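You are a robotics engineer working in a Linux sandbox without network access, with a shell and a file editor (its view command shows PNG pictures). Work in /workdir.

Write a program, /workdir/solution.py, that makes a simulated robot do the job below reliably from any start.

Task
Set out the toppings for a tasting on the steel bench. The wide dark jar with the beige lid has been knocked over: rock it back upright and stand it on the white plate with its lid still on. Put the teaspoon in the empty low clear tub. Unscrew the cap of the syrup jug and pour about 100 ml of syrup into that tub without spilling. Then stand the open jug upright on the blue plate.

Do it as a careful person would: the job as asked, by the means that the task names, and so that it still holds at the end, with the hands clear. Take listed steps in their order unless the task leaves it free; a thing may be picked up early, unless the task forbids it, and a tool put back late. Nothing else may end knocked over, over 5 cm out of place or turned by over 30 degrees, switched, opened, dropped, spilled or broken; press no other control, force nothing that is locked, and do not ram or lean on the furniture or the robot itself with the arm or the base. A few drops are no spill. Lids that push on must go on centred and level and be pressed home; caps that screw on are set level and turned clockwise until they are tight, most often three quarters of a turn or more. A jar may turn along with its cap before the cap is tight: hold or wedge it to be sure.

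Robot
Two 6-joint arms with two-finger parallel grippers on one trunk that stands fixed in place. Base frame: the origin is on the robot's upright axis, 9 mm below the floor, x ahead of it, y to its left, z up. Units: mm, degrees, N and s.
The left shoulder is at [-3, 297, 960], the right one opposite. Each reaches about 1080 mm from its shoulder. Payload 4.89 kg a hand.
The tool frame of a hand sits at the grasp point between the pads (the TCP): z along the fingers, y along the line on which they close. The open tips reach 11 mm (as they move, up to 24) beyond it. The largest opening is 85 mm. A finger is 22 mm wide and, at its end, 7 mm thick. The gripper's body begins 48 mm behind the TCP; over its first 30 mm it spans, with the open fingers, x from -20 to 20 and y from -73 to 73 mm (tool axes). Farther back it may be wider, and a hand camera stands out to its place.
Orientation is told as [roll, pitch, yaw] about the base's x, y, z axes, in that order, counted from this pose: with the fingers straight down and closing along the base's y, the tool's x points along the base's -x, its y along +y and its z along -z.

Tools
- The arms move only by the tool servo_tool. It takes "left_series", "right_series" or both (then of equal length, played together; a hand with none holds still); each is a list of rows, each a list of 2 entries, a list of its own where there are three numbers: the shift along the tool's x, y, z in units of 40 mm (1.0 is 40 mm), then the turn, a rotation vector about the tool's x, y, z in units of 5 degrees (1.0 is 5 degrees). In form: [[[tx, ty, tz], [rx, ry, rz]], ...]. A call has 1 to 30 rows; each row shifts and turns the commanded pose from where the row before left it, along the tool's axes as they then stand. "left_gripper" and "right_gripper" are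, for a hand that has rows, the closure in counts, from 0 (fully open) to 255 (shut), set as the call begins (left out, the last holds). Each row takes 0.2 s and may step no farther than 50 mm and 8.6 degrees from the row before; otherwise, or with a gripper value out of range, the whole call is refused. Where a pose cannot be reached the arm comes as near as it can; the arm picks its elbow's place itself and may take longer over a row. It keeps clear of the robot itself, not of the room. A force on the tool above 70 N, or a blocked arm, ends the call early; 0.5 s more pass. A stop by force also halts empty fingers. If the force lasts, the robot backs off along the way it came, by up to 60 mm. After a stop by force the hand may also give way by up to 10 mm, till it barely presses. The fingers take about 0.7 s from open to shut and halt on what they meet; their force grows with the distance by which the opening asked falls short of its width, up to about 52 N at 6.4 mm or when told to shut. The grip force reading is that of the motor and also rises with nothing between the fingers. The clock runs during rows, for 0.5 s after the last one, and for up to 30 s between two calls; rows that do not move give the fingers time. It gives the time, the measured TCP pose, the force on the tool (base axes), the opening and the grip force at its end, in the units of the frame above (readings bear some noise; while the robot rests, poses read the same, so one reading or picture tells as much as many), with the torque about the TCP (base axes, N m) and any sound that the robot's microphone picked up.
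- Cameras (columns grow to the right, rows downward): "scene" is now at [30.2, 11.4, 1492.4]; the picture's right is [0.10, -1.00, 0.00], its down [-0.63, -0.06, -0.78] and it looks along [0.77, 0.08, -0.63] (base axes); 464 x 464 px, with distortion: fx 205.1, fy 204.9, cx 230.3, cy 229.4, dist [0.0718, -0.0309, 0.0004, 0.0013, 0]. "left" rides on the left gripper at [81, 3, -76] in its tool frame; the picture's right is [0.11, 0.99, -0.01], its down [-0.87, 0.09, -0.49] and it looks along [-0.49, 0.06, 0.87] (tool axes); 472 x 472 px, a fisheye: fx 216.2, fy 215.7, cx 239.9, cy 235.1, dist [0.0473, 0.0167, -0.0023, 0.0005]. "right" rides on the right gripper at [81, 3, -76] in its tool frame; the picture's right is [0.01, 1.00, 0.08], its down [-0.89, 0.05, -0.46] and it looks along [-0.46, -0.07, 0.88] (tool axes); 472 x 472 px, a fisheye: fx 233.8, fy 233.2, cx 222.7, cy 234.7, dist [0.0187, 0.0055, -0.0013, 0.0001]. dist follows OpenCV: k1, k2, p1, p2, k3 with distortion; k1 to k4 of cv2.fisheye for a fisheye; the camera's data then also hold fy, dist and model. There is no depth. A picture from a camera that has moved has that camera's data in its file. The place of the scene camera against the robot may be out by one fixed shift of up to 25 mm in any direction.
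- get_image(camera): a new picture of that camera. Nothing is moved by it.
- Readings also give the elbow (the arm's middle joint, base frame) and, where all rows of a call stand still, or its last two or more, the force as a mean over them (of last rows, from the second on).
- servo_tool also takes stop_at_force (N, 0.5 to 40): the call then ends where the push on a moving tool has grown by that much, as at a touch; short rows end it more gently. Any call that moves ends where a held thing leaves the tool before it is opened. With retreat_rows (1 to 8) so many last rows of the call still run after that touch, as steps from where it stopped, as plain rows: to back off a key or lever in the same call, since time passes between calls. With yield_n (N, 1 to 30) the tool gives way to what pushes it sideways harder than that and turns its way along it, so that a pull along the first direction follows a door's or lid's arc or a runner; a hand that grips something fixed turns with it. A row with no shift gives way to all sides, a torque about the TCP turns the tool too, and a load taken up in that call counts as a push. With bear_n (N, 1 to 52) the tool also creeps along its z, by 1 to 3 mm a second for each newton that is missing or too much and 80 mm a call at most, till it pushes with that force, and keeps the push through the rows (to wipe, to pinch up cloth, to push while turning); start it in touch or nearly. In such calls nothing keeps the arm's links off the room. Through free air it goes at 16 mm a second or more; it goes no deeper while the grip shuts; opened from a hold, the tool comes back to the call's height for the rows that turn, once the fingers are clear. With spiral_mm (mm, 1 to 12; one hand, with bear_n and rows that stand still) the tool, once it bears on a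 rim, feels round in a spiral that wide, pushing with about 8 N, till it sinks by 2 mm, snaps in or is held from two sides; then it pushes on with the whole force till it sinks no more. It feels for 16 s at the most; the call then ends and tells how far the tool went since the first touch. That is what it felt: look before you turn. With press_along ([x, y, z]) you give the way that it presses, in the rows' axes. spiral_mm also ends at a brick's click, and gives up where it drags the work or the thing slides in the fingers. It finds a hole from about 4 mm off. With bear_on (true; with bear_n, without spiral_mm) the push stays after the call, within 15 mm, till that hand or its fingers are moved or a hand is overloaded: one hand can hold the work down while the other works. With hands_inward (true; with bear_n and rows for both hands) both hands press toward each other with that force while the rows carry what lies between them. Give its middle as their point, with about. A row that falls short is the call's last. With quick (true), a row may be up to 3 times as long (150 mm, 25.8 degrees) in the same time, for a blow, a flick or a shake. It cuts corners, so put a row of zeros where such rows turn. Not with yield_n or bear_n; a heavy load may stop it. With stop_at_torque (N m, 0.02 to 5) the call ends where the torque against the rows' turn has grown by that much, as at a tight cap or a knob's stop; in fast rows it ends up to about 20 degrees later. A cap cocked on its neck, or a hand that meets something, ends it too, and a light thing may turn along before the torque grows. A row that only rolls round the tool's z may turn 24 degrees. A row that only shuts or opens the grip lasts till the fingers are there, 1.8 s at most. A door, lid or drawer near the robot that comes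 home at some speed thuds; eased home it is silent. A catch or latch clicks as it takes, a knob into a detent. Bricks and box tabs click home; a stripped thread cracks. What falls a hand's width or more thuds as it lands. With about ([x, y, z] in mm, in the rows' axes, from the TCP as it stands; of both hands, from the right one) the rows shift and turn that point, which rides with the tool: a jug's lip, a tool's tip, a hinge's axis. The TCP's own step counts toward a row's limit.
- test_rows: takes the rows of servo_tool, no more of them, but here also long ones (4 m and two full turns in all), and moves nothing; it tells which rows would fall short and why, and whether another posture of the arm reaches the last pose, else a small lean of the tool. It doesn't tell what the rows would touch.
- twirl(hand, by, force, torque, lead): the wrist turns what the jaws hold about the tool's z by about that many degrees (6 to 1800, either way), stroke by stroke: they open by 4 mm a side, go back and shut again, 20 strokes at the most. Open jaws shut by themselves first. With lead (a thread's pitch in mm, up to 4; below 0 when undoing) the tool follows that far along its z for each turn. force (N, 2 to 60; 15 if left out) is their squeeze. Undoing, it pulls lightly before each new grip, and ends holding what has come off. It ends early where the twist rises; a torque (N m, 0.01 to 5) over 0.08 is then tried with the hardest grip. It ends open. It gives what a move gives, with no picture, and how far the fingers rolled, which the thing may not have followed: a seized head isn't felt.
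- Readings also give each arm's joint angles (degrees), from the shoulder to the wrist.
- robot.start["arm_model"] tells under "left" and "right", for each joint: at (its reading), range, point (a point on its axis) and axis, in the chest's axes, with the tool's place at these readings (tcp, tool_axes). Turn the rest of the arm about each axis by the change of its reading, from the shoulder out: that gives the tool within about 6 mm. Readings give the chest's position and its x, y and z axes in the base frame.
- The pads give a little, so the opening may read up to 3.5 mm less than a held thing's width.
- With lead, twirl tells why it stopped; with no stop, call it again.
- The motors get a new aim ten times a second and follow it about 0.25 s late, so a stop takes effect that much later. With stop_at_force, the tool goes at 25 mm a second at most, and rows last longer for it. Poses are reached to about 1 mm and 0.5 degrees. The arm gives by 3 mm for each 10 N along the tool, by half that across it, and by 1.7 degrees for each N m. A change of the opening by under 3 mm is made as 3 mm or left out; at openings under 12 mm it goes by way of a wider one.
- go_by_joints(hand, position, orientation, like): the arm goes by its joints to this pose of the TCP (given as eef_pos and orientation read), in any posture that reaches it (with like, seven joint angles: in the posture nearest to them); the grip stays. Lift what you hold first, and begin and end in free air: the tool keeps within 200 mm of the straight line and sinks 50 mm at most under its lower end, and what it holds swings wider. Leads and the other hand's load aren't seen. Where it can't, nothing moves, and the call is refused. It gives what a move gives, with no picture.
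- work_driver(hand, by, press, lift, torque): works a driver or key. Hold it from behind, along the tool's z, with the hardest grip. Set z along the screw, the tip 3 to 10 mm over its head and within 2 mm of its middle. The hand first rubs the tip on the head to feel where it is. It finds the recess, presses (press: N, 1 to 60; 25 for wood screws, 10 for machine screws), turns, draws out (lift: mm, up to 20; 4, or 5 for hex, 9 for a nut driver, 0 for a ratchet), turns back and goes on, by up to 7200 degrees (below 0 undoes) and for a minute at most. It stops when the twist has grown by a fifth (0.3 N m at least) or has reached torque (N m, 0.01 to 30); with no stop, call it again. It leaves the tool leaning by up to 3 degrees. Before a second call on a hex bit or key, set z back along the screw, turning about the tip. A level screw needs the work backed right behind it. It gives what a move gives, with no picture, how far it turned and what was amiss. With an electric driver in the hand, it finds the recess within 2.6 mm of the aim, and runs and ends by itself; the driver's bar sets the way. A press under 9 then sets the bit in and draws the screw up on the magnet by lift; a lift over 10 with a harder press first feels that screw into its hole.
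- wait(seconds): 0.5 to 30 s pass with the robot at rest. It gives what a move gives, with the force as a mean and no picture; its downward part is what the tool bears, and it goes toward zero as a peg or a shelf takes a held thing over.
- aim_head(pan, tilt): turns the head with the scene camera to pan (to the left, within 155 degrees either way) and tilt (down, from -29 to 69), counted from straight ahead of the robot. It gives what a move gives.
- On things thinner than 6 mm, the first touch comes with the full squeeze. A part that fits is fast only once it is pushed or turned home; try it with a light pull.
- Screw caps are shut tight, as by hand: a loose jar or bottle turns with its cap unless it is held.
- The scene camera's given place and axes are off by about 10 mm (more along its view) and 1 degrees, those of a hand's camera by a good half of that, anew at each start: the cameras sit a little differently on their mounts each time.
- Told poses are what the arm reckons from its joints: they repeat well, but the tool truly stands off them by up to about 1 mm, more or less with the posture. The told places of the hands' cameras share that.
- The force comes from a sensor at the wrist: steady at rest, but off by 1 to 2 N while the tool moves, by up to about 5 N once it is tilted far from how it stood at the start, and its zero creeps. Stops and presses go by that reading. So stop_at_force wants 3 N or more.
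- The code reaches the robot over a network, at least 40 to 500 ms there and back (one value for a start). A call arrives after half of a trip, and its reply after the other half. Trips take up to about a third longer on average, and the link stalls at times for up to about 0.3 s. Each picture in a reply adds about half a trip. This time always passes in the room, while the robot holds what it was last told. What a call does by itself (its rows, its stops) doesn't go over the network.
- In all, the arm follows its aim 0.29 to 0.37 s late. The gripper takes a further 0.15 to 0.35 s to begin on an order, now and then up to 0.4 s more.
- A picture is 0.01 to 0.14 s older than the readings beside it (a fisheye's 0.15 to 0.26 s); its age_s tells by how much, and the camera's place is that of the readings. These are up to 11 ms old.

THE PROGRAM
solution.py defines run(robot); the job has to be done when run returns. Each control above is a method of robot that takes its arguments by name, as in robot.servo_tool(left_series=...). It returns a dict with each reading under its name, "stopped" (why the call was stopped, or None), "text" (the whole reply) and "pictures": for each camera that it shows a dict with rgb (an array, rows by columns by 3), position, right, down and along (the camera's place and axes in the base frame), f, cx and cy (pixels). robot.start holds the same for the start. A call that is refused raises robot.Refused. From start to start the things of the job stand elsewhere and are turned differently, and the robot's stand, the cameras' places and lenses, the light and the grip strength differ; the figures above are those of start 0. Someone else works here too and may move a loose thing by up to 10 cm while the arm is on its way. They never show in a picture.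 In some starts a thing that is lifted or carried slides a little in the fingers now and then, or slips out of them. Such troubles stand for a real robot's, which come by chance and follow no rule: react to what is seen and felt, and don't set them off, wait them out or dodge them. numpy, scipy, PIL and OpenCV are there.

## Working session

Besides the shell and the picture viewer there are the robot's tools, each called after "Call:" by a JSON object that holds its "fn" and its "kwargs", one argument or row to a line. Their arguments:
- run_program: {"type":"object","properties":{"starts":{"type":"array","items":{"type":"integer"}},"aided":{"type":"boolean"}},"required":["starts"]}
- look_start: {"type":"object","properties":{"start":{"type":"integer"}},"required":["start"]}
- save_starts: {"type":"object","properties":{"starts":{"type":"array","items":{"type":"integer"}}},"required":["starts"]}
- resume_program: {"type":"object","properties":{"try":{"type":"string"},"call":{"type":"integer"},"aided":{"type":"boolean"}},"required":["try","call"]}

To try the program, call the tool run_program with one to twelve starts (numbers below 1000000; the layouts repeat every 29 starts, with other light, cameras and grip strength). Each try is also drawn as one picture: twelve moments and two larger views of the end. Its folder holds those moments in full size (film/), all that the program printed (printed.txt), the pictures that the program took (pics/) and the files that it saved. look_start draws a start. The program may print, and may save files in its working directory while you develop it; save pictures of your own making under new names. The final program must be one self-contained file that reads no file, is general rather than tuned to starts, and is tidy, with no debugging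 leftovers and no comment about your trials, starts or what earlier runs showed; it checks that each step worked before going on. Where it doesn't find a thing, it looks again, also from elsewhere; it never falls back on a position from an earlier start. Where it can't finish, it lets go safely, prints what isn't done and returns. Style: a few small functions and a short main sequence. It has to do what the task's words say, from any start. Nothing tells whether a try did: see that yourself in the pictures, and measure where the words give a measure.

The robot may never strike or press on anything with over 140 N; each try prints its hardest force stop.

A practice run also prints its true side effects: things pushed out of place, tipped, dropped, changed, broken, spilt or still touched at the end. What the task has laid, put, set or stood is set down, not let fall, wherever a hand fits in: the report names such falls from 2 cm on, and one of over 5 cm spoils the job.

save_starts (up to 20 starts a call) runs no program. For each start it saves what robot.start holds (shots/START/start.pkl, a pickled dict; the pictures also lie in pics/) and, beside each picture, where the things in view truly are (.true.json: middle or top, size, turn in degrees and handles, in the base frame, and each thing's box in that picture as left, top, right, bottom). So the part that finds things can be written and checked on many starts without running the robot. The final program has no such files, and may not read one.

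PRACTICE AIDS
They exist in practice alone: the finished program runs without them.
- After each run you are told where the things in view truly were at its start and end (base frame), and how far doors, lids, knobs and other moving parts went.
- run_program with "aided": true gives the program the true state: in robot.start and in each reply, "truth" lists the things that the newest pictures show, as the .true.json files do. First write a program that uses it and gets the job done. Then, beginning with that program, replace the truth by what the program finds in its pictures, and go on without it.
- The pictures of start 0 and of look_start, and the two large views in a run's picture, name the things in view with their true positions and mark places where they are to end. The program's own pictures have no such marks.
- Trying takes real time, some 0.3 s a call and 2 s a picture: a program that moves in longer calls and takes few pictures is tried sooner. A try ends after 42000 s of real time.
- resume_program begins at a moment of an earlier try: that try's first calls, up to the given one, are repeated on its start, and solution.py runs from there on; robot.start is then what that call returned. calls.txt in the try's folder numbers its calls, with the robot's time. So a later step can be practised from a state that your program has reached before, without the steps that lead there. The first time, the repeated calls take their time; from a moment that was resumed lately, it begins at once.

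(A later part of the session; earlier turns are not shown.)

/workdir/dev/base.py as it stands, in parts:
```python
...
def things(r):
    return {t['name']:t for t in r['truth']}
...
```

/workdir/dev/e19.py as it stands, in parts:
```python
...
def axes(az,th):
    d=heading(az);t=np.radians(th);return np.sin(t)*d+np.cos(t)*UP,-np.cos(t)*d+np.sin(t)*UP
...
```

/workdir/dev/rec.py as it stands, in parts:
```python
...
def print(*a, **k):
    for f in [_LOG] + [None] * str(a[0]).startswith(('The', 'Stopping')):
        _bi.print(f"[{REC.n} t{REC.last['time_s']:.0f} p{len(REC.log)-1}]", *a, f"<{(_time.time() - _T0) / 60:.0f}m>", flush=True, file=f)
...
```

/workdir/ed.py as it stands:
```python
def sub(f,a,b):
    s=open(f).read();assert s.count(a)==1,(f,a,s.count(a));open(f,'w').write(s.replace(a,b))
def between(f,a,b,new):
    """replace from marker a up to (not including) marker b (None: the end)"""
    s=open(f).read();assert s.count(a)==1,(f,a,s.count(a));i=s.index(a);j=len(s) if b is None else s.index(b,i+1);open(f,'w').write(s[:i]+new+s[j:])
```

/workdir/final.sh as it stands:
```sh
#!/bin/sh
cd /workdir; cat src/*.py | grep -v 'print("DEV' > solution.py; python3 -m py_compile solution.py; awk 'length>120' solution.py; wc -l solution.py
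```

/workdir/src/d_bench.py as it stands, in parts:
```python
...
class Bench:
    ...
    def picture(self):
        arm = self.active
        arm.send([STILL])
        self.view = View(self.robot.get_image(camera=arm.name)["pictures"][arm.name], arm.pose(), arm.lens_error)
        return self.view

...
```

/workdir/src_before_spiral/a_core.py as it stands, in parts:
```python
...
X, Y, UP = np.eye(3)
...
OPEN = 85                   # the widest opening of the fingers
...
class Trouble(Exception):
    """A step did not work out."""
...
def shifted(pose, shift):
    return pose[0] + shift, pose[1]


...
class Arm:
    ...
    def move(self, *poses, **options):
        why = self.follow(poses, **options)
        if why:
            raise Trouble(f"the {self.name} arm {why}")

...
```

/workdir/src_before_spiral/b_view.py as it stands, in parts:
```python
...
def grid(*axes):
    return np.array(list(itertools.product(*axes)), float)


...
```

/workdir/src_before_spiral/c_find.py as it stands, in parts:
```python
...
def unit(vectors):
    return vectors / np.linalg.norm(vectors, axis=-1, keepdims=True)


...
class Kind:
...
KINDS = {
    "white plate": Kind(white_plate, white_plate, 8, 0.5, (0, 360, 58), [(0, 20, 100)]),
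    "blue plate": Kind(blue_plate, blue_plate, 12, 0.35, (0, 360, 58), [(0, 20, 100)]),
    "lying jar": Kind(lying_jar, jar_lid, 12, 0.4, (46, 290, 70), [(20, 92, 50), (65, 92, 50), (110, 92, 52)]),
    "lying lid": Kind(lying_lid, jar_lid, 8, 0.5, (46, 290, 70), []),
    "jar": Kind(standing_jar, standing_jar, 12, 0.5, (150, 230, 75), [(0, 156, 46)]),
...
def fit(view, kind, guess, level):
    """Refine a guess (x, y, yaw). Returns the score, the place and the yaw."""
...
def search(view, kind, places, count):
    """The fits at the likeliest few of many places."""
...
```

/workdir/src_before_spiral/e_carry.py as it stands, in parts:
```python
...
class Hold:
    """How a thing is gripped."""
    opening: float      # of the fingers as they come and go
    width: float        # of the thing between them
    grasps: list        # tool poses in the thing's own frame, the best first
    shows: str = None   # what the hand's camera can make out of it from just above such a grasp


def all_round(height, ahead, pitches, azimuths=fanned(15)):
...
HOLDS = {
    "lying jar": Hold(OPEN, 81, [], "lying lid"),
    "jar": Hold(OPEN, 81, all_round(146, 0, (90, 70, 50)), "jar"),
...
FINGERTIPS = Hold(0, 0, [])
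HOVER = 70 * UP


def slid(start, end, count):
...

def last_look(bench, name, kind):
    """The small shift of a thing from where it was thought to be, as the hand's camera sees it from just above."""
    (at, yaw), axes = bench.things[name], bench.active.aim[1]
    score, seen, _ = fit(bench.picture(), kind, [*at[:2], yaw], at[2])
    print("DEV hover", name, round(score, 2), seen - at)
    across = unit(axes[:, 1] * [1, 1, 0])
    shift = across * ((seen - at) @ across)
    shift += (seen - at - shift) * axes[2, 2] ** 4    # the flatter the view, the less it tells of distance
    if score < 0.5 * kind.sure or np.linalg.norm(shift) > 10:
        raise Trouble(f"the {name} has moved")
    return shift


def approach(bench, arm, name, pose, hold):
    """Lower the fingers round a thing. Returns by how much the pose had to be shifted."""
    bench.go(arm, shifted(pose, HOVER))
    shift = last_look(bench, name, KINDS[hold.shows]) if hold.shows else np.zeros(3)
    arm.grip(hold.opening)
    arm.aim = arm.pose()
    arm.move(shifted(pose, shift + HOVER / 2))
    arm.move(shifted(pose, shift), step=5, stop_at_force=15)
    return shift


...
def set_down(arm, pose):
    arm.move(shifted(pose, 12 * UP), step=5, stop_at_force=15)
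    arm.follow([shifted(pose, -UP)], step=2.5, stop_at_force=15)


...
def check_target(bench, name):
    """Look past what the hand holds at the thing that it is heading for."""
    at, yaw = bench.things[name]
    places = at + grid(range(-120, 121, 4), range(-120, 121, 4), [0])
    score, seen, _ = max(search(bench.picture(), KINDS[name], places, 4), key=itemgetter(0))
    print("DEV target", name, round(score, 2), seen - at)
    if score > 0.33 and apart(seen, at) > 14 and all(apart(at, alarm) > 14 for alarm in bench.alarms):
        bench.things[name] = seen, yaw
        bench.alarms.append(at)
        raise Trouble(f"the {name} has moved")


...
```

```bash
cd /workdir && python3 - <<'E'
from ed import *
f='src/e_carry.py'
sub(f,'''    at, yaw = bench.things[name]
    places = at + grid(range(-120, 121, 4), range(-120, 121, 4), [0])
    score, seen, _ = max(search(bench.picture(), KINDS[name], places, 4), key=itemgetter(0))
''','''    (at, yaw), view = bench.things[name], bench.picture()
    view.lines *= cv2.erode(view.grey, np.ones((13, 13))) > 4.4     # the slits between the dark fingers are no rim
    places = at + grid(range(-120, 121, 4), range(-120, 121, 4), [0])
    score, seen, _ = max(search(view, KINDS[name], places, 6), key=itemgetter(0))
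''')
sub(f,"if score > 0.33 and apart","if score > HALF_HIDDEN[name] and apart")
sub(f,'''HOVER = 70 * UP
''','''HOVER = 70 * UP
HALF_HIDDEN = {"white plate": 0.29, "blue plate": 0.2, "tub": 0.13}     # the least score of a thing behind the hand
''')
sub(f,"    arm.move(shifted(pose, 12 * UP), step=5, stop_at_force=15)","    arm.move(shifted(pose, 12 * UP), step=5, stop_at_force=6)")
sub(f,'''    shows: str = None   # what the hand's camera can make out of it from just above such a grasp
''','''    shows: str = None   # what the hand's camera can make out of it from just above such a grasp
    propped: int = 0    # how much higher that may be, if it lies on something
''')
sub(f,'Hold(OPEN, 81, [], "lying lid")','Hold(OPEN, 81, [], "lying lid", 24)')
between(f,'def last_look(','def approach(','''def last_look(bench, name, hold):
    """The small shift of a thing from where it was thought to be, as the hand's camera sees it from just above."""
    (at, yaw), axes, kind, view = bench.things[name], bench.active.aim[1], KINDS[hold.shows], bench.picture()
    fits = [fit(view, kind, [*at[:2], yaw], at[2] + up) for up in (0, *range(6, hold.propped + 1, 3))]
    score, seen, _ = max(fits, key=itemgetter(0))
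    print("DEV hover", name, round(score, 2), seen - at)
    if seen[2] > at[2] and score > kind.sure:
        return seen - at
    across = unit(axes[:, 1] * [1, 1, 0])
    shift = across * ((seen - at) @ across)
    shift += (seen - at - shift) * axes[2, 2] ** 4    # the flatter the view, the less it tells of distance
    if score < 0.5 * kind.sure or np.linalg.norm(shift) > 10:
        raise Trouble(f"the {name} has moved")
    return shift


''')
sub(f,"last_look(bench, name, KINDS[hold.shows]) if","last_look(bench, name, hold) if")
sub('src/c_find.py','Kind(white_plate, white_plate, 8, 0.5,','Kind(white_plate, white_plate, 8, 0.42,')
E
cat > dev/jaronly.py <<'E'

STEPS = dict(list(STEPS.items())[:2])
E
./final.sh; ./build.sh dev/jaronly.py; grep -A12 "DEV landed" runs/060_start207/log.txt | cut -c1-150; grep "pinch" runs/060_start207/log.txt
```

```text
1375 solution.py
[206 t407 p38] DEV landed True -0.3 [  0.3  -1.2 -13.4] <13m>
[209 t413 p39] DEV target tub 0.56 [ 4.8 -2.2  0. ] <13m>
[212 t417 p40]    true [('rup jug', 41, [709.0, -108.0, 959.0]), ('jug cap', 0, [702.0, -15.0, 860.0])] <14m>
[212 t417 p40] DEV pour 70 1.0 0 0.0 [-0.1 -1.5 -2.6] [-0.2 -0.3 -0.1] 9.9 <14m>
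[215 t421 p41]    true [('rup jug', 46, [708.0, -106.0, 956.0]), ('jug cap', 0, [702.0, -15.0, 860.0])] <14m>
[215 t421 p41] DEV pour 71.7 1.0 0 0.0 [-0.5  0.2 -9.3] [-0.1 -0.1 -0.1] 9.9 <14m>
[218 t426 p42]    true [('rup jug', 47, [708.0, -109.0, 955.0]), ('jug cap', 0, [702.0, -15.0, 860.0])] <14m>
[218 t426 p42] DEV pour 73.4 1.0 0 0.0 [ 0.1 -1.2 -5.8] [-0.2 -0.1 -0.1] 9.9 <14m>
[221 t430 p43]    true [('rup jug', 51, [708.0, -109.0, 953.0]), ('jug cap', 0, [702.0, -15.0, 860.0])] <14m>
[221 t430 p43] DEV pour 75.1 1.0 0 0.0 [ 0.1  0.7 -8.9] [-0.1  0.  -0. ] 9.9 <14m>
[224 t435 p44]    true [('rup jug', 53, [708.0, -111.0, 951.0]), ('jug cap', 0, [702.0, -15.0, 860.0])] <14m>
[224 t435 p44] DEV pour 76.8 1.0 0 0.0 [-0.4  0.4 -8.2] [-0.1 -0.1 -0.1] 9.9 <14m>
[227 t439 p45]    true [('rup jug', 56, [709.0, -112.0, 948.0]), ('jug cap', 0, [702.0, -15.0, 860.0])] <15m>
[204 t396 p38] pinch 9.9 16.0 <13m>
```

Call:
{"fn": "run_program", "kwargs": {
  "starts": [239,297,442,500,65],
  "aided": true
}}

```text
start 239: the program ran to its end; ended at 217 s after 111 calls; force stops 0; side effects: plate was pushed out of place; picture: runs/062_start239/film.png
truly, at the start (base frame, mm): hazelnut spread jar middle [815.0, 147.0, 906.0], turned 63.0 degrees; side plate middle [707.0, 196.0, 876.0], turned 144.0 degrees; maple syrup jug middle [727.0, -114.0, 957.0], turned 123.0 degrees; portion tub middle [838.0, -330.0, 885.0], turned 93.0 degrees; side plate middle [931.0, -152.0, 864.0], turned 96.0 degrees; teaspoon middle [812.0, -532.0, 862.0], turned -80.0 degrees; jug cap middle [729.0, -118.0, 1052.0], turned 123.0 degrees
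truly, at the end (base frame, mm): hazelnut spread jar middle [706.0, 202.0, 938.0], turned 117.0 degrees; side plate middle [705.0, 202.0, 864.0], turned 137.0 degrees; maple syrup jug middle [727.0, -114.0, 957.0], turned 123.0 degrees; portion tub middle [838.0, -330.0, 885.0], turned 93.0 degrees; side plate middle [931.0, -152.0, 864.0], turned 96.0 degrees; teaspoon middle [812.0, -532.0, 862.0], turned -80.0 degrees
truly, parts that move: sample drawer slides from 0 (shut) to 360 (open) mm: 0 at the start, 0 to 0 on the way, 0 at the end; shop scale tare button slides from 0 (shut) to 2 (open) mm: -0 at the start, -0 to -0 on the way, -0 at the end; sweets key slides from 0 (shut) to 2 (open) mm: -0 at the start, -0 to -0 on the way, -0 at the end; label printer lid turns from 0 (shut) to 100 (open) degrees: -0 at the start, -0 to -0 on the way, -0 at the end; pastry key slides from 0 (shut) to 2 (open) mm: -0 at the start, -0 to -0 on the way, -0 at the end; rolls key slides from 0 (shut) to 2 (open) mm: -0 at the start, -0 to -0 on the way, -0 at the end; print key slides from 0 (shut) to 2 (open) mm: -0 at the start, -0 to -0 on the way, -0 at the end; sealer arm turns from 0 (shut) to 20 (open) degrees: -0 at the start, -0 to -0 on the way, -0 at the end
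[110 t212 p26] The tasting is set out, with about 0 ml of syrup. <6m>

start 297: the program ran to its end; ended at 475 s after 230 calls; force stops 0; side effects: none; picture: runs/062_start297/film.png
truly, at the start (base frame, mm): hazelnut spread jar middle [675.0, 167.0, 907.0], turned 96.0 degrees; side plate middle [676.0, 167.0, 864.0], turned 144.0 degrees; maple syrup jug middle [727.0, -114.0, 957.0], turned 123.0 degrees; portion tub middle [838.0, -330.0, 885.0], turned 93.0 degrees; side plate middle [931.0, -152.0, 864.0], turned 96.0 degrees; teaspoon middle [812.0, -532.0, 862.0], turned -80.0 degrees; jug cap middle [729.0, -118.0, 1052.0], turned 123.0 degrees; jar lid middle [605.0, 160.0, 907.0], turned 96.0 degrees
truly, at the end (base frame, mm): hazelnut spread jar middle [673.0, 163.0, 938.0], turned 68.0 degrees; side plate middle [673.0, 166.0, 864.0], turned 144.0 degrees; maple syrup jug middle [727.0, -114.0, 957.0], turned 123.0 degrees; portion tub middle [838.0, -330.0, 885.0], turned 93.0 degrees; side plate middle [931.0, -152.0, 864.0], turned 96.0 degrees; teaspoon middle [812.0, -532.0, 862.0], turned -80.0 degrees
truly, parts that move: shop scale tare button slides from 0 (shut) to 2 (open) mm: -0 at the start, -0 to -0 on the way, -0 at the end; sealer time dial turns from 0 (shut) to 180 (open) degrees: 0 at the start, 0 to 0 on the way, 0 at the end; sealer arm turns from 0 (shut) to 20 (open) degrees: -0 at the start, -0 to -0 on the way, -0 at the end; sample drawer slides from 0 (shut) to 360 (open) mm: 0 at the start, 0 to 0 on the way, 0 at the end; label printer lid turns from 0 (shut) to 100 (open) degrees: -0 at the start, -0 to -0 on the way, -0 at the end; ticket drawer slides from 0 (shut) to 360 (open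) mm: 0 at the start, 0 to 0 on the way, 0 at the end; print key slides from 0 (shut) to 2 (open) mm: -0 at the start, -0 to -0 on the way, -0 at the end; sweets key slides from 0 (shut) to 2 (open) mm: -0 at the start, -0 to -0 on the way, -0 at the end
[229 t471 p58] The tasting is set out, with about 0 ml of syrup. <12m>

start 442: the program ran to its end; ended at 223 s after 110 calls; force stops 0; side effects: plate was pushed out of place; picture: runs/062_start442/film.png
truly, at the start (base frame, mm): hazelnut spread jar middle [747.0, 156.0, 909.0], turned 87.0 degrees; side plate middle [686.0, 193.0, 876.0], turned 148.0 degrees; maple syrup jug middle [727.0, -114.0, 957.0], turned 123.0 degrees; portion tub middle [838.0, -330.0, 885.0], turned 93.0 degrees; side plate middle [931.0, -152.0, 864.0], turned 96.0 degrees; teaspoon middle [812.0, -532.0, 862.0], turned -80.0 degrees; jug cap middle [729.0, -118.0, 1052.0], turned 123.0 degrees; jar lid middle [678.0, 151.0, 913.0], turned 87.0 degrees
truly, at the end (base frame, mm): hazelnut spread jar middle [682.0, 198.0, 938.0], turned 132.0 degrees; side plate middle [682.0, 197.0, 864.0], turned 144.0 degrees; maple syrup jug middle [727.0, -114.0, 957.0], turned 123.0 degrees; portion tub middle [838.0, -330.0, 885.0], turned 93.0 degrees; side plate middle [931.0, -152.0, 864.0], turned 96.0 degrees; teaspoon middle [812.0, -532.0, 862.0], turned -80.0 degrees
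truly, parts that move: sample drawer slides from 0 (shut) to 360 (open) mm: 0 at the start, 0 to 0 on the way, 0 at the end; shop scale tare button slides from 0 (shut) to 2 (open) mm: -0 at the start, -0 to -0 on the way, -0 at the end; print key slides from 0 (shut) to 2 (open) mm: -0 at the start, -0 to -0 on the way, -0 at the end; sweets key slides from 0 (shut) to 2 (open) mm: -0 at the start, -0 to -0 on the way, -0 at the end; label printer lid turns from 0 (shut) to 100 (open) degrees: -0 at the start, -0 to -0 on the way, -0 at the end; pastry key slides from 0 (shut) to 2 (open) mm: -0 at the start, -0 to -0 on the way, -0 at the end; rolls key slides from 0 (shut) to 2 (open) mm: -0 at the start, -0 to -0 on the way, -0 at the end; sealer arm turns from 0 (shut) to 20 (open) degrees: -0 at the start, -0 to -0 on the way, -0 at the end
[109 t218 p25] The tasting is set out, with about 0 ml of syrup. <6m>

start 500: the program ran to its end; ended at 182 s after 96 calls; force stops 0; side effects: none; picture: runs/062_start500/film.png
truly, at the start (base frame, mm): hazelnut spread jar middle [722.0, 174.0, 909.0], turned 107.0 degrees; side plate middle [714.0, 186.0, 864.0], turned 157.0 degrees; maple syrup jug middle [727.0, -114.0, 957.0], turned 123.0 degrees; portion tub middle [838.0, -330.0, 885.0], turned 93.0 degrees; side plate middle [931.0, -152.0, 864.0], turned 96.0 degrees; teaspoon middle [812.0, -532.0, 862.0], turned -80.0 degrees; jar lid middle [655.0, 155.0, 906.0], turned 107.0 degrees; jug cap middle [729.0, -118.0, 1052.0], turned 123.0 degrees
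truly, at the end (base frame, mm): hazelnut spread jar middle [722.0, 174.0, 909.0], turned 107.0 degrees; side plate middle [714.0, 186.0, 864.0], turned 157.0 degrees; maple syrup jug middle [727.0, -114.0, 957.0], turned 123.0 degrees; portion tub middle [838.0, -330.0, 885.0], turned 93.0 degrees; side plate middle [931.0, -152.0, 864.0], turned 96.0 degrees; teaspoon middle [812.0, -532.0, 862.0], turned -80.0 degrees
truly, parts that move: sample drawer slides from 0 (shut) to 360 (open) mm: 0 at the start, 0 to 0 on the way, 0 at the end; sealer time dial turns from 0 (shut) to 180 (open) degrees: 0 at the start, 0 to 0 on the way, 0 at the end; sealer arm turns from 0 (shut) to 20 (open) degrees: -0 at the start, -0 to -0 on the way, -0 at the end; shop scale tare button slides from 0 (shut) to 2 (open) mm: -0 at the start, -0 to -0 on the way, -0 at the end; print key slides from 0 (shut) to 2 (open) mm: -0 at the start, -0 to -0 on the way, -0 at the end; label printer lid turns from 0 (shut) to 100 (open) degrees: -0 at the start, -0 to -0 on the way, -0 at the end; sweets key slides from 0 (shut) to 2 (open) mm: -0 at the start, -0 to -0 on the way, -0 at the end; pastry key slides from 0 (shut) to 2 (open) mm: -0 at the start, -0 to -0 on the way, -0 at the end
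[95 t177 p28] Stopping, as the white plate is nowhere to be seen. Not done: finding the things; standing the jar on the white plate. <5m>

start 65: the program ran to its end; ended at 188 s after 90 calls; force stops 0; side effects: none; picture: runs/062_start65/film.png
truly, at the start (base frame, mm): hazelnut spread jar middle [849.0, 204.0, 901.0], turned 100.0 degrees; side plate middle [649.0, 200.0, 864.0], turned 142.0 degrees; maple syrup jug middle [727.0, -114.0, 957.0], turned 123.0 degrees; portion tub middle [838.0, -330.0, 885.0], turned 93.0 degrees; side plate middle [931.0, -152.0, 864.0], turned 96.0 degrees; teaspoon middle [812.0, -532.0, 862.0], turned -80.0 degrees; jug cap middle [729.0, -118.0, 1052.0], turned 123.0 degrees
truly, at the end (base frame, mm): hazelnut spread jar middle [649.0, 195.0, 938.0], turned 170.0 degrees; side plate middle [650.0, 200.0, 864.0], turned 142.0 degrees; maple syrup jug middle [727.0, -114.0, 957.0], turned 123.0 degrees; portion tub middle [838.0, -330.0, 885.0], turned 93.0 degrees; side plate middle [931.0, -152.0, 864.0], turned 96.0 degrees; teaspoon middle [812.0, -532.0, 862.0], turned -80.0 degrees
truly, parts that move: sample drawer slides from 0 (shut) to 360 (open) mm: 0 at the start, 0 to 0 on the way, 0 at the end; sealer arm turns from 0 (shut) to 20 (open) degrees: -0 at the start, -0 to -0 on the way, -0 at the end; sealer time dial turns from 0 (shut) to 180 (open) degrees: 0 at the start, 0 to 0 on the way, 0 at the end; shop scale tare button slides from 0 (shut) to 2 (open) mm: -0 at the start, -0 to -0 on the way, -0 at the end; ticket drawer slides from 0 (shut) to 360 (open) mm: 0 at the start, 0 to 0 on the way, 0 at the end
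[89 t183 p19] The tasting is set out, with about 0 ml of syrup. <5m>
```

```bash
cd /workdir && cat heel.py; python3 heel.py "060*"; python3 heel.py "052*"; grep -B8 -A40 "DEV landed" runs/060_start207/log.txt | cut -c1-130; cut -c1-120 runs/062_start500/log.txt | head -12
```

```text
from lab import *
import sys
for r in runs(*sys.argv[1:]):
    d=rec(r);o=[];prev=None
    L=d['log']
    for i,e in enumerate(L):
        if e['tag'] in('pour','target tub') and 'pour' in(e['tag'],L[min(i+1,len(L)-1)]['tag']) and (e['tag']!='pour' or L[i-1]['tag']!='pour' or i+1==len(L) or L[i+1]['tag']!='pour'):
            T={t['name']:t for t in e['truth']}
            if 'maple syrup jug' not in T: continue
            j=T['maple syrup jug'];pose=pose_of(e['reply'],e['cam']);yaw=bearing(pose[1][:,1])+90
            tubc=np.array(T['portion tub']['centre']);z0=T['portion tub']['foot_top_z'][0]
            if heading(yaw)@(tubc-pose[0])>0: yaw+=180
            ax=turn(UP,yaw)@turn(Y,-j['tilt']);org=np.array(j['centre'])-ax@[4,0,102.5]
            heel=org+ax@[-45,0,4];grip=ax.T@(pose[0]+11*pose[1][:,2]-org);lip=org+ax@[-16,0,205]
            R=turn(UP,yaw+180).T
            capc=np.array(T['jug cap']['centre']) if 'jug cap' in T else None
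            print(r[4:],i,e['tag'][:4],'tilt',j['tilt'],'grip',grip.round(0),'heel-cap',(R@(heel-capc))[:2].round(0) if capc is not None else '','heel-tub',(R@(heel-tubc))[:2].round(0),'foot',j['foot_top_z'][0]-z0,'lip',(R@(lip-[*tubc[:2],z0])).round(0),e['reply'][e['cam']+'_grasp_force'])
start207 39 targ tilt 41 grip [ 41.   1. 183.] heel-cap [70. -4.] heel-tub [-140.   -4.] foot -4.0 lip [-30.  -4. 173.] 16.7
start207 40 pour tilt 41 grip [ 39.   1. 175.] heel-cap [66. -4.] heel-tub [-144.   -5.] foot -4.0 lip [-34.  -5. 173.] 14.6
start207 53 pour tilt 71 grip [ 43.  -0. 173.] heel-cap [39. -6.] heel-tub [-199.   -5.] foot -3.0 lip [-18.  -5.  96.] 15.3
start241 39 targ tilt 61 grip [ 42.  -1. 178.] heel-cap [ 5. -0.] heel-tub [-201.   -1.] foot 15.0 lip [-39.  -1. 145.] 26.1
start241 40 pour tilt 60 grip [ 43.  -1. 178.] heel-cap [ 3. -0.] heel-tub [-202.   -0.] foot 15.0 lip [-43.  -0. 148.] 26.2
start241 52 pour tilt 77 grip [ 41.  -1. 176.] heel-cap [-7. -0.] heel-tub [-211.   -0.] foot 18.0 lip [-22.  -0.  97.] 26.1
start243 43 targ tilt 63 grip [ 42.   0. 178.] heel-cap [ 2. -0.] heel-tub [-205.   -1.] foot 15.0 lip [-39.  -1. 139.] 16.4
start243 44 pour tilt 61 grip [ 43.  -0. 178.] heel-cap [ 2. -1.] heel-tub [-205.   -1.] foot 15.0 lip [-43.  -1. 144.] 16.8
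start243 53 pour tilt 71 grip [ 44.  -0. 178.] heel-cap [ 1. -1.] heel-tub [-206.   -2.] foot 16.0 lip [-26.  -2. 115.] 16.6
start246 39 targ tilt 63 grip [ 43.   0. 177.] heel-cap [-3. -1.] heel-tub [-209.   -1.] foot 15.0 lip [-43.  -1. 139.] 22.9
start246 40 pour tilt 61 grip [ 42.   0. 178.] heel-cap [-2. -2.] heel-tub [-209.   -1.] foot 15.0 lip [-47.  -1. 144.] 23.1
start246 48 pour tilt 69 grip [ 44.   1. 178.] heel-cap [-3. -1.] heel-tub [-209.   -1.] foot 16.0 lip [-32.  -1. 121.] 22.8
start247 39 targ tilt 61 grip [ 44.   0. 178.] heel-cap [8. 1.] heel-tub [-199.   -2.] foot 16.0 lip [-37.  -2. 144.] 23.2
start247 40 pour tilt 61 grip [ 44.  -0. 178.] heel-cap [ 3. -0.] heel-tub [-204.   -2.] foot 16.0 lip [-42.  -2. 145.] 23.2
start247 53 pour tilt 78 grip [ 43.  -1. 176.] heel-cap [-4. -1.] heel-tub [-210.   -3.] foot 18.0 lip [-20.  -3.  94.] 22.7
start248 40 targ tilt 62 grip [ 46.   1. 181.] heel-cap [6. 0.] heel-tub [-205.   -0.] foot 15.0 lip [-41.  -0. 141.] 16.6
start248 41 pour tilt 60 grip [ 45.   0. 182.] heel-cap [ 5. -1.] heel-tub [-206.   -1.] foot 15.0 lip [-46.  -1. 147.] 16.7
start248 53 pour tilt 78 grip [ 46.   0. 176.] heel-cap [-2. -1.] heel-tub [-213.   -0.] foot 18.0 lip [-23.  -0.  93.] 16.3
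start254 48 targ tilt 63 grip [ 42.   0. 176.] heel-cap [ 2. -3.] heel-tub [-210.   -4.] foot 16.0 lip [-44.  -4. 140.] 15.8
start254 49 pour tilt 61 grip [ 42.   0. 176.] heel-cap [ 2. -3.] heel-tub [-209.   -4.] foot 16.0 lip [-48.  -4. 145.] 16.0
start254 57 pour tilt 69 grip [ 43.   0. 177.] heel-cap [ 1. -2.] heel-tub [-211.   -3.] foot 17.0 lip [-33.  -3. 121.] 15.7
start255 39 targ tilt 62 grip [ 43.   1. 178.] heel-cap [5. 2.] heel-tub [-206.   -2.] foot 16.0 lip [-42.  -2. 141.] 17.3
start255 40 pour tilt 61 grip [ 43.   1. 178.] heel-cap [3. 1.] heel-tub [-208.   -1.] foot 16.0 lip [-46.  -1. 144.] 17.7
start255 50 pour tilt 74 grip [ 42.  -0. 176.] heel-cap [-1.  0.] heel-tub [-212.   -2.] foot 17.0 lip [-27.  -2. 106.] 17.9
start256 58 targ tilt 62 grip [ 41.   0. 177.] heel-cap [5. 2.] heel-tub [-205.    1.] foot 15.0 lip [-41.   1. 141.] 22.6
start256 59 pour tilt 60 grip [ 41.   0. 178.] heel-cap [4. 2.] heel-tub [-205.    1.] foot 15.0 lip [-46.   1. 147.] 22.3
start256 71 pour tilt 75 grip [ 41.  -0. 175.] heel-cap [2. 3.] heel-tub [-209.    0.] foot 17.0 lip [-22.   0. 102.] 22.4
start257 40 targ tilt 61 grip [ 40.  -1. 174.] heel-cap [8. 1.] heel-tub [-201.    0.] foot 16.0 lip [-39.   0. 145.] 18.2
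start257 41 pour tilt 59 grip [ 42.  -0. 175.] heel-cap [9. 1.] heel-tub [-199.    0.] foot 15.0 lip [-42.   0. 150.] 18.4
start257 50 pour tilt 73 grip [ 46.   0. 171.] heel-cap [5. 2.] heel-tub [-202.    1.] foot 17.0 lip [-18.   1. 110.] 17.7
start203 48 targ tilt 63 grip [ 45.  -1. 178.] heel-cap [4. 2.] heel-tub [-209.    4.] foot 15.0 lip [-44.   4. 138.] 22.2
start203 49 pour tilt 62 grip [ 45.  -0. 178.] heel-cap [1. 3.] heel-tub [-212.    4.] foot 15.0 lip [-48.   4. 141.] 22.9
start203 57 pour tilt 71 grip [ 48.  -1. 177.] heel-cap [-0.  3.] heel-tub [-213.    4.] foot 16.0 lip [-33.   4. 115.] 22.9
start204 39 targ tilt 63 grip [ 43.   0. 177.] heel-cap [-0. -1.] heel-tub [-207.   -1.] foot 16.0 lip [-41.  -1. 139.] 18.5
start204 40 pour tilt 61 grip [ 43.  -0. 178.] heel-cap [-0. -1.] heel-tub [-207.   -1.] foot 16.0 lip [-45.  -1. 144.] 18.2
start204 51 pour tilt 76 grip [ 41.  -0. 175.] heel-cap [-4. -0.] heel-tub [-211.   -1.] foot 18.0 lip [-23.  -1. 100.] 17.8
start208 40 targ tilt 62 grip [ 43.   1. 178.] heel-cap [5. 2.] heel-tub [-207.    2.] foot 15.0 lip [-43.   2. 140.] 22.4
start208 41 pour tilt 61 grip [ 43.   0. 177.] heel-cap [5. 1.] heel-tub [-207.    1.] foot 15.0 lip [-45.   1. 144.] 22.8
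start208 50 pour tilt 70 grip [ 43.  -0. 176.] heel-cap [4. 2.] heel-tub [-207.    1.] foot 16.0 lip [-28.   1. 117.] 22.6
start209 43 targ tilt 63 grip [ 42.   1. 176.] heel-cap [ 3. -2.] heel-tub [-205.   -3.] foot 15.0 lip [-40.  -3. 139.] 17.0
start209 44 pour tilt 61 grip [ 42.   0. 176.] heel-cap [ 4. -2.] heel-tub [-204.   -4.] foot 15.0 lip [-43.  -4. 144.] 16.7
start209 52 pour tilt 71 grip [ 42.   1. 176.] heel-cap [ 3. -2.] heel-tub [-205.   -3.] foot 17.0 lip [-25.  -3. 115.] 17.1
start210 60 targ tilt 63 grip [ 43.  -0. 178.] heel-cap [2. 0.] heel-tub [-206.   -0.] foot 16.0 lip [-40.  -0. 140.] 25.3
start210 61 pour tilt 61 grip [ 42.   1. 178.] heel-cap [2. 1.] heel-tub [-206.    0.] foot 16.0 lip [-44.   0. 145.] 24.9
start210 72 pour tilt 75 grip [ 43.  -0. 176.] heel-cap [0. 1.] heel-tub [-208.   -0.] foot 18.0 lip [-22.  -0. 103.] 24.8
start212 39 targ tilt 60 grip [ 41.  -0. 178.] heel-cap [9. 1.] heel-tub [-197.    1.] foot 15.0 lip [-38.   1. 147.] 15.7
start212 40 pour tilt 59 grip [ 41.  -0. 178.] heel-cap [7. 1.] heel-tub [-200.    0.] foot 15.0 lip [-42.   0. 150.] 15.6
start212 53 pour tilt 78 grip [ 41.   0. 175.] heel-cap [-4.  3.] heel-tub [-211.    1.] foot 18.0 lip [-20.   1.  93.] 15.6
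start213 39 targ tilt 61 grip [ 43.  -1. 178.] heel-cap [5. 1.] heel-tub [-200.    1.] foot 15.0 lip [-38.   1. 144.] 28.6
start213 40 pour tilt 61 grip [ 43.  -0. 177.] heel-cap [5. 1.] heel-tub [-203.    2.] foot 15.0 lip [-42.   2. 144.] 28.4
start213 51 pour tilt 74 grip [ 42.  -1. 173.] heel-cap [3. 0.] heel-tub [-202.    2.] foot 17.0 lip [-17.   2. 107.] 27.0
start221 44 targ tilt 62 grip [ 42.  -0. 181.] heel-cap [ 3. -2.] heel-tub [-203.   -4.] foot 15.0 lip [-39.  -4. 140.] 24.7
start221 45 pour tilt 61 grip [ 42.   1. 181.] heel-cap [ 3. -2.] heel-tub [-205.   -3.] foot 15.0 lip [-44.  -3. 144.] 24.4
start221 56 pour tilt 76 grip [ 43.   1. 177.] heel-cap [ 2. -1.] heel-tub [-208.   -3.] foot 17.0 lip [-20.  -3.  99.] 24.8
start222 43 targ tilt 62 grip [ 41.   0. 179.] heel-cap [-1.  1.] heel-tub [-206.    2.] foot 15.0 lip [-42.   2. 141.] 44.5
start222 44 pour tilt 60 grip [ 40.  -0. 178.] heel-cap [0. 1.] heel-tub [-205.    2.] foot 15.0 lip [-45.   2. 147.] 29.1
start222 55 pour tilt 75 grip [ 41.   1. 176.] heel-cap [-3.  2.] heel-tub [-208.    2.] foot 17.0 lip [-21.   2. 102.] 29.6
[187 t364 p34] ===== pour_syrup <12m>
[190 t370 p35] see tub 1.58 [ 723.6 -225.1  850.6] 0 err [-4.4 -2.1  0.6]  tilt 0 <12m>
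[193 t374 p36] see cap 1.76 [697.6 -16.7 850.6] 0 err [-3.4 -1.7  0.6]  tilt 0 <12m>
[196 t380 p37] see open jug 1.38 [667.7 103.3 850.6] 141 err [0.7 1.9 0.6] 2 tilt 0 <12m>
[196 t380 p37] approach open jug right pitch 45 <12m>
[200 t390 p38] DEV hover open jug 0.98 [ 1.5 -5.   0. ] <13m>
[204 t396 p38] pinch 9.9 16.0 <13m>
[206 t407 p38] STOP stopped in row 17 (right hand): the force on the tool changed by as much as was asked; the commanded pose now 
[206 t407 p38] DEV landed True -0.3 [  0.3  -1.2 -13.4] <13m>
[209 t413 p39] DEV target tub 0.56 [ 4.8 -2.2  0. ] <13m>
[212 t417 p40]    true [('rup jug', 41, [709.0, -108.0, 959.0]), ('jug cap', 0, [702.0, -15.0, 860.0])] <14m>
[212 t417 p40] DEV pour 70 1.0 0 0.0 [-0.1 -1.5 -2.6] [-0.2 -0.3 -0.1] 9.9 <14m>
[215 t421 p41]    true [('rup jug', 46, [708.0, -106.0, 956.0]), ('jug cap', 0, [702.0, -15.0, 860.0])] <14m>
[215 t421 p41] DEV pour 71.7 1.0 0 0.0 [-0.5  0.2 -9.3] [-0.1 -0.1 -0.1] 9.9 <14m>
[218 t426 p42]    true [('rup jug', 47, [708.0, -109.0, 955.0]), ('jug cap', 0, [702.0, -15.0, 860.0])] <14m>
[218 t426 p42] DEV pour 73.4 1.0 0 0.0 [ 0.1 -1.2 -5.8] [-0.2 -0.1 -0.1] 9.9 <14m>
[221 t430 p43]    true [('rup jug', 51, [708.0, -109.0, 953.0]), ('jug cap', 0, [702.0, -15.0, 860.0])] <14m>
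[221 t430 p43] DEV pour 75.1 1.0 0 0.0 [ 0.1  0.7 -8.9] [-0.1  0.  -0. ] 9.9 <14m>
[224 t435 p44]    true [('rup jug', 53, [708.0, -111.0, 951.0]), ('jug cap', 0, [702.0, -15.0, 860.0])] <14m>
[224 t435 p44] DEV pour 76.8 1.0 0 0.0 [-0.4  0.4 -8.2] [-0.1 -0.1 -0.1] 9.9 <14m>
[227 t439 p45]    true [('rup jug', 56, [709.0, -112.0, 948.0]), ('jug cap', 0, [702.0, -15.0, 860.0])] <15m>
[227 t439 p45] DEV pour 78.5 1.0 0 0.0 [-0.7  1.4 -8.3] [-0.2 -0.1 -0. ] 9.9 <15m>
[230 t444 p46]    true [('rup jug', 58, [709.0, -114.0, 946.0]), ('jug cap', 0, [702.0, -13.0, 860.0])] <15m>
[230 t444 p46] DEV pour 80.2 1.0 0 0.0 [-1.   1.4 -8. ] [-0.2 -0.1 -0.1] 9.9 <15m>
[233 t448 p47]    true [('rup jug', 60, [709.0, -115.0, 943.0]), ('jug cap', 0, [701.0, -8.0, 860.0])] <18m>
[233 t448 p47] DEV pour 81.9 1.0 0 0.0 [-0.3  0.7 -6.5] [-0.2 -0.1 -0. ] 9.9 <18m>
[236 t452 p48]    true [('rup jug', 63, [709.0, -114.0, 941.0]), ('jug cap', 0, [701.0, -3.0, 860.0])] <23m>
[236 t452 p48] DEV pour 83.6 1.0 0 0.0 [-0.7  0.6 -6.2] [-0.2 -0.1 -0.1] 9.9 <23m>
[239 t457 p49]    true [('rup jug', 66, [708.0, -112.0, 937.0]), ('jug cap', 0, [700.0, 0.0, 860.0])] <30m>
[239 t457 p49] DEV pour 85.3 1.0 2 1.8 [-0.4  0.6 -5.7] [-0.1 -0.1 -0.1] 9.9 <30m>
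[242 t463 p50]    true [('rup jug', 68, [708.0, -110.0, 935.0]), ('jug cap', 0, [700.0, 3.0, 860.0])] <44m>
[242 t463 p50] DEV pour 86.5 3.0 40 11.4 [-1.   0.5 -6.2] [-0.2 -0.1 -0.1] 9.9 <44m>
[245 t470 p51]    true [('rup jug', 69, [708.0, -110.0, 934.0]), ('jug cap', 0, [700.0, 4.0, 860.0])] <55m>
[245 t470 p51] DEV pour 87.1 3.0 67 8.2 [-0.2  0.7 -5.9] [-0.1 -0.1 -0.1] 9.9 <55m>
[248 t475 p52]    true [('rup jug', 70, [708.0, -110.0, 932.0]), ('jug cap', 0, [700.0, 5.0, 860.0])] <63m>
[248 t475 p52] DEV pour 87.8 2.2 91 9.6 [-0.4  0.9 -6. ] [-0.2 -0.1 -0.1] 9.9 <63m>
[251 t479 p53]    true [('rup jug', 71, [708.0, -110.0, 932.0]), ('jug cap', 0, [700.0, 6.0, 860.0])] <69m>
[251 t479 p53] DEV pour 88 0.6 101 11.2 [-0.3  0.5 -4.9] [-0.1 -0.1 -0. ] 9.9 <69m>
[257 t499 p53] ===== stand_jug <74m>
[260 t506 p54] see blue plate 2.25 [919.1   8.6 850.6] 0 err [-4.9 -2.4  0.6]  tilt 0 <74m>
[263 t511 p55] see open jug 1.47 [656.2 111.8 850.6] 141 err [0.2 1.4 0.6] 1 tilt 0 <74m>
[263 t511 p55] approach open jug left pitch 45 <74m>
[269 t528 p55] grip 32.6 54.8 <75m>
[270 t530 p55] STOP stopped in row 5 (left hand): the held thing left the tool; the commanded pose is now the measured one <76m>
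[273 t535 p55] Looking again, as the left arm stopped in row 5 (left hand): the held thing left the tool; the commanded pose is no
[276 t538 p56] see blue plate 2.44 [925.1  10.4 850.6] 0 err [ 1.1 -0.6  0.6]  tilt 0 <76m>
[279 t541 p57] see open jug 1.54 [655.9 109.8 850.6] 140 err [ 0.9 -0.6  0.6] 1 tilt 0 <76m>
[279 t541 p57] approach open jug left pitch 45 <76m>
[284 t550 p57] grip 32.6 54.9 <76m>
[0 t0 p-1] ===== take_stock <0m>
[20 t37 p5] see jug 1.52 [ 728.8 -118.4  853. ] 124 err [-0.3 -1.1 -1. ] 1 tilt 0 <1m>
[23 t42 p6] see lying jar 1.48 [658.7 154.8 853. ] 16 err [3.6 1.3 8. ] -1 tilt 92 <1m>
[26 t48 p7] WEAK white plate 0.67 [1117.2 -216.7  853. ] 0 err [186.2 -64.7  -1. ]  tilt 0 <1m>
[31 t62 p8] WEAK white plate 0.60 [1225.4  295.   853. ] 0 err [511.4 109.   -1. ]  tilt 0 <2m>
[34 t70 p9] WEAK white plate 0.24 [1084.3  651.6  853. ] 0 err [370.3 465.6  -1. ]  tilt 0 <2m>
[37 t76 p10] WEAK white plate 0.64 [ 870.8 -109.4  853. ] 0 err [-60.2  42.6  -1. ]  tilt 0 <2m>
[43 t83 p12] WEAK white plate 0.50 [834.6  83.1 853. ] 0 err [ 120.6 -102.9   -1. ]  tilt 0 <2m>
[62 t112 p18] WEAK white plate 0.69 [1273.  -256.1  853. ] 0 err [ 342.  -104.1   -1. ]  tilt 0 <3m>
[65 t119 p19] WEAK white plate 0.39 [1089.7 -533.8  853. ] 0 err [ 158.7 -381.8   -1. ]  tilt 0 <3m>
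[68 t124 p20] WEAK white plate 0.37 [1040.5 -299.5  853. ] 0 err [ 109.5 -147.5   -1. ]  tilt 0 <3m>
[89 t166 p26] WEAK white plate 0.57 [1223.9  295.7  853. ] 0 err [509.9 109.7  -1. ]  tilt 0 <5m>
```

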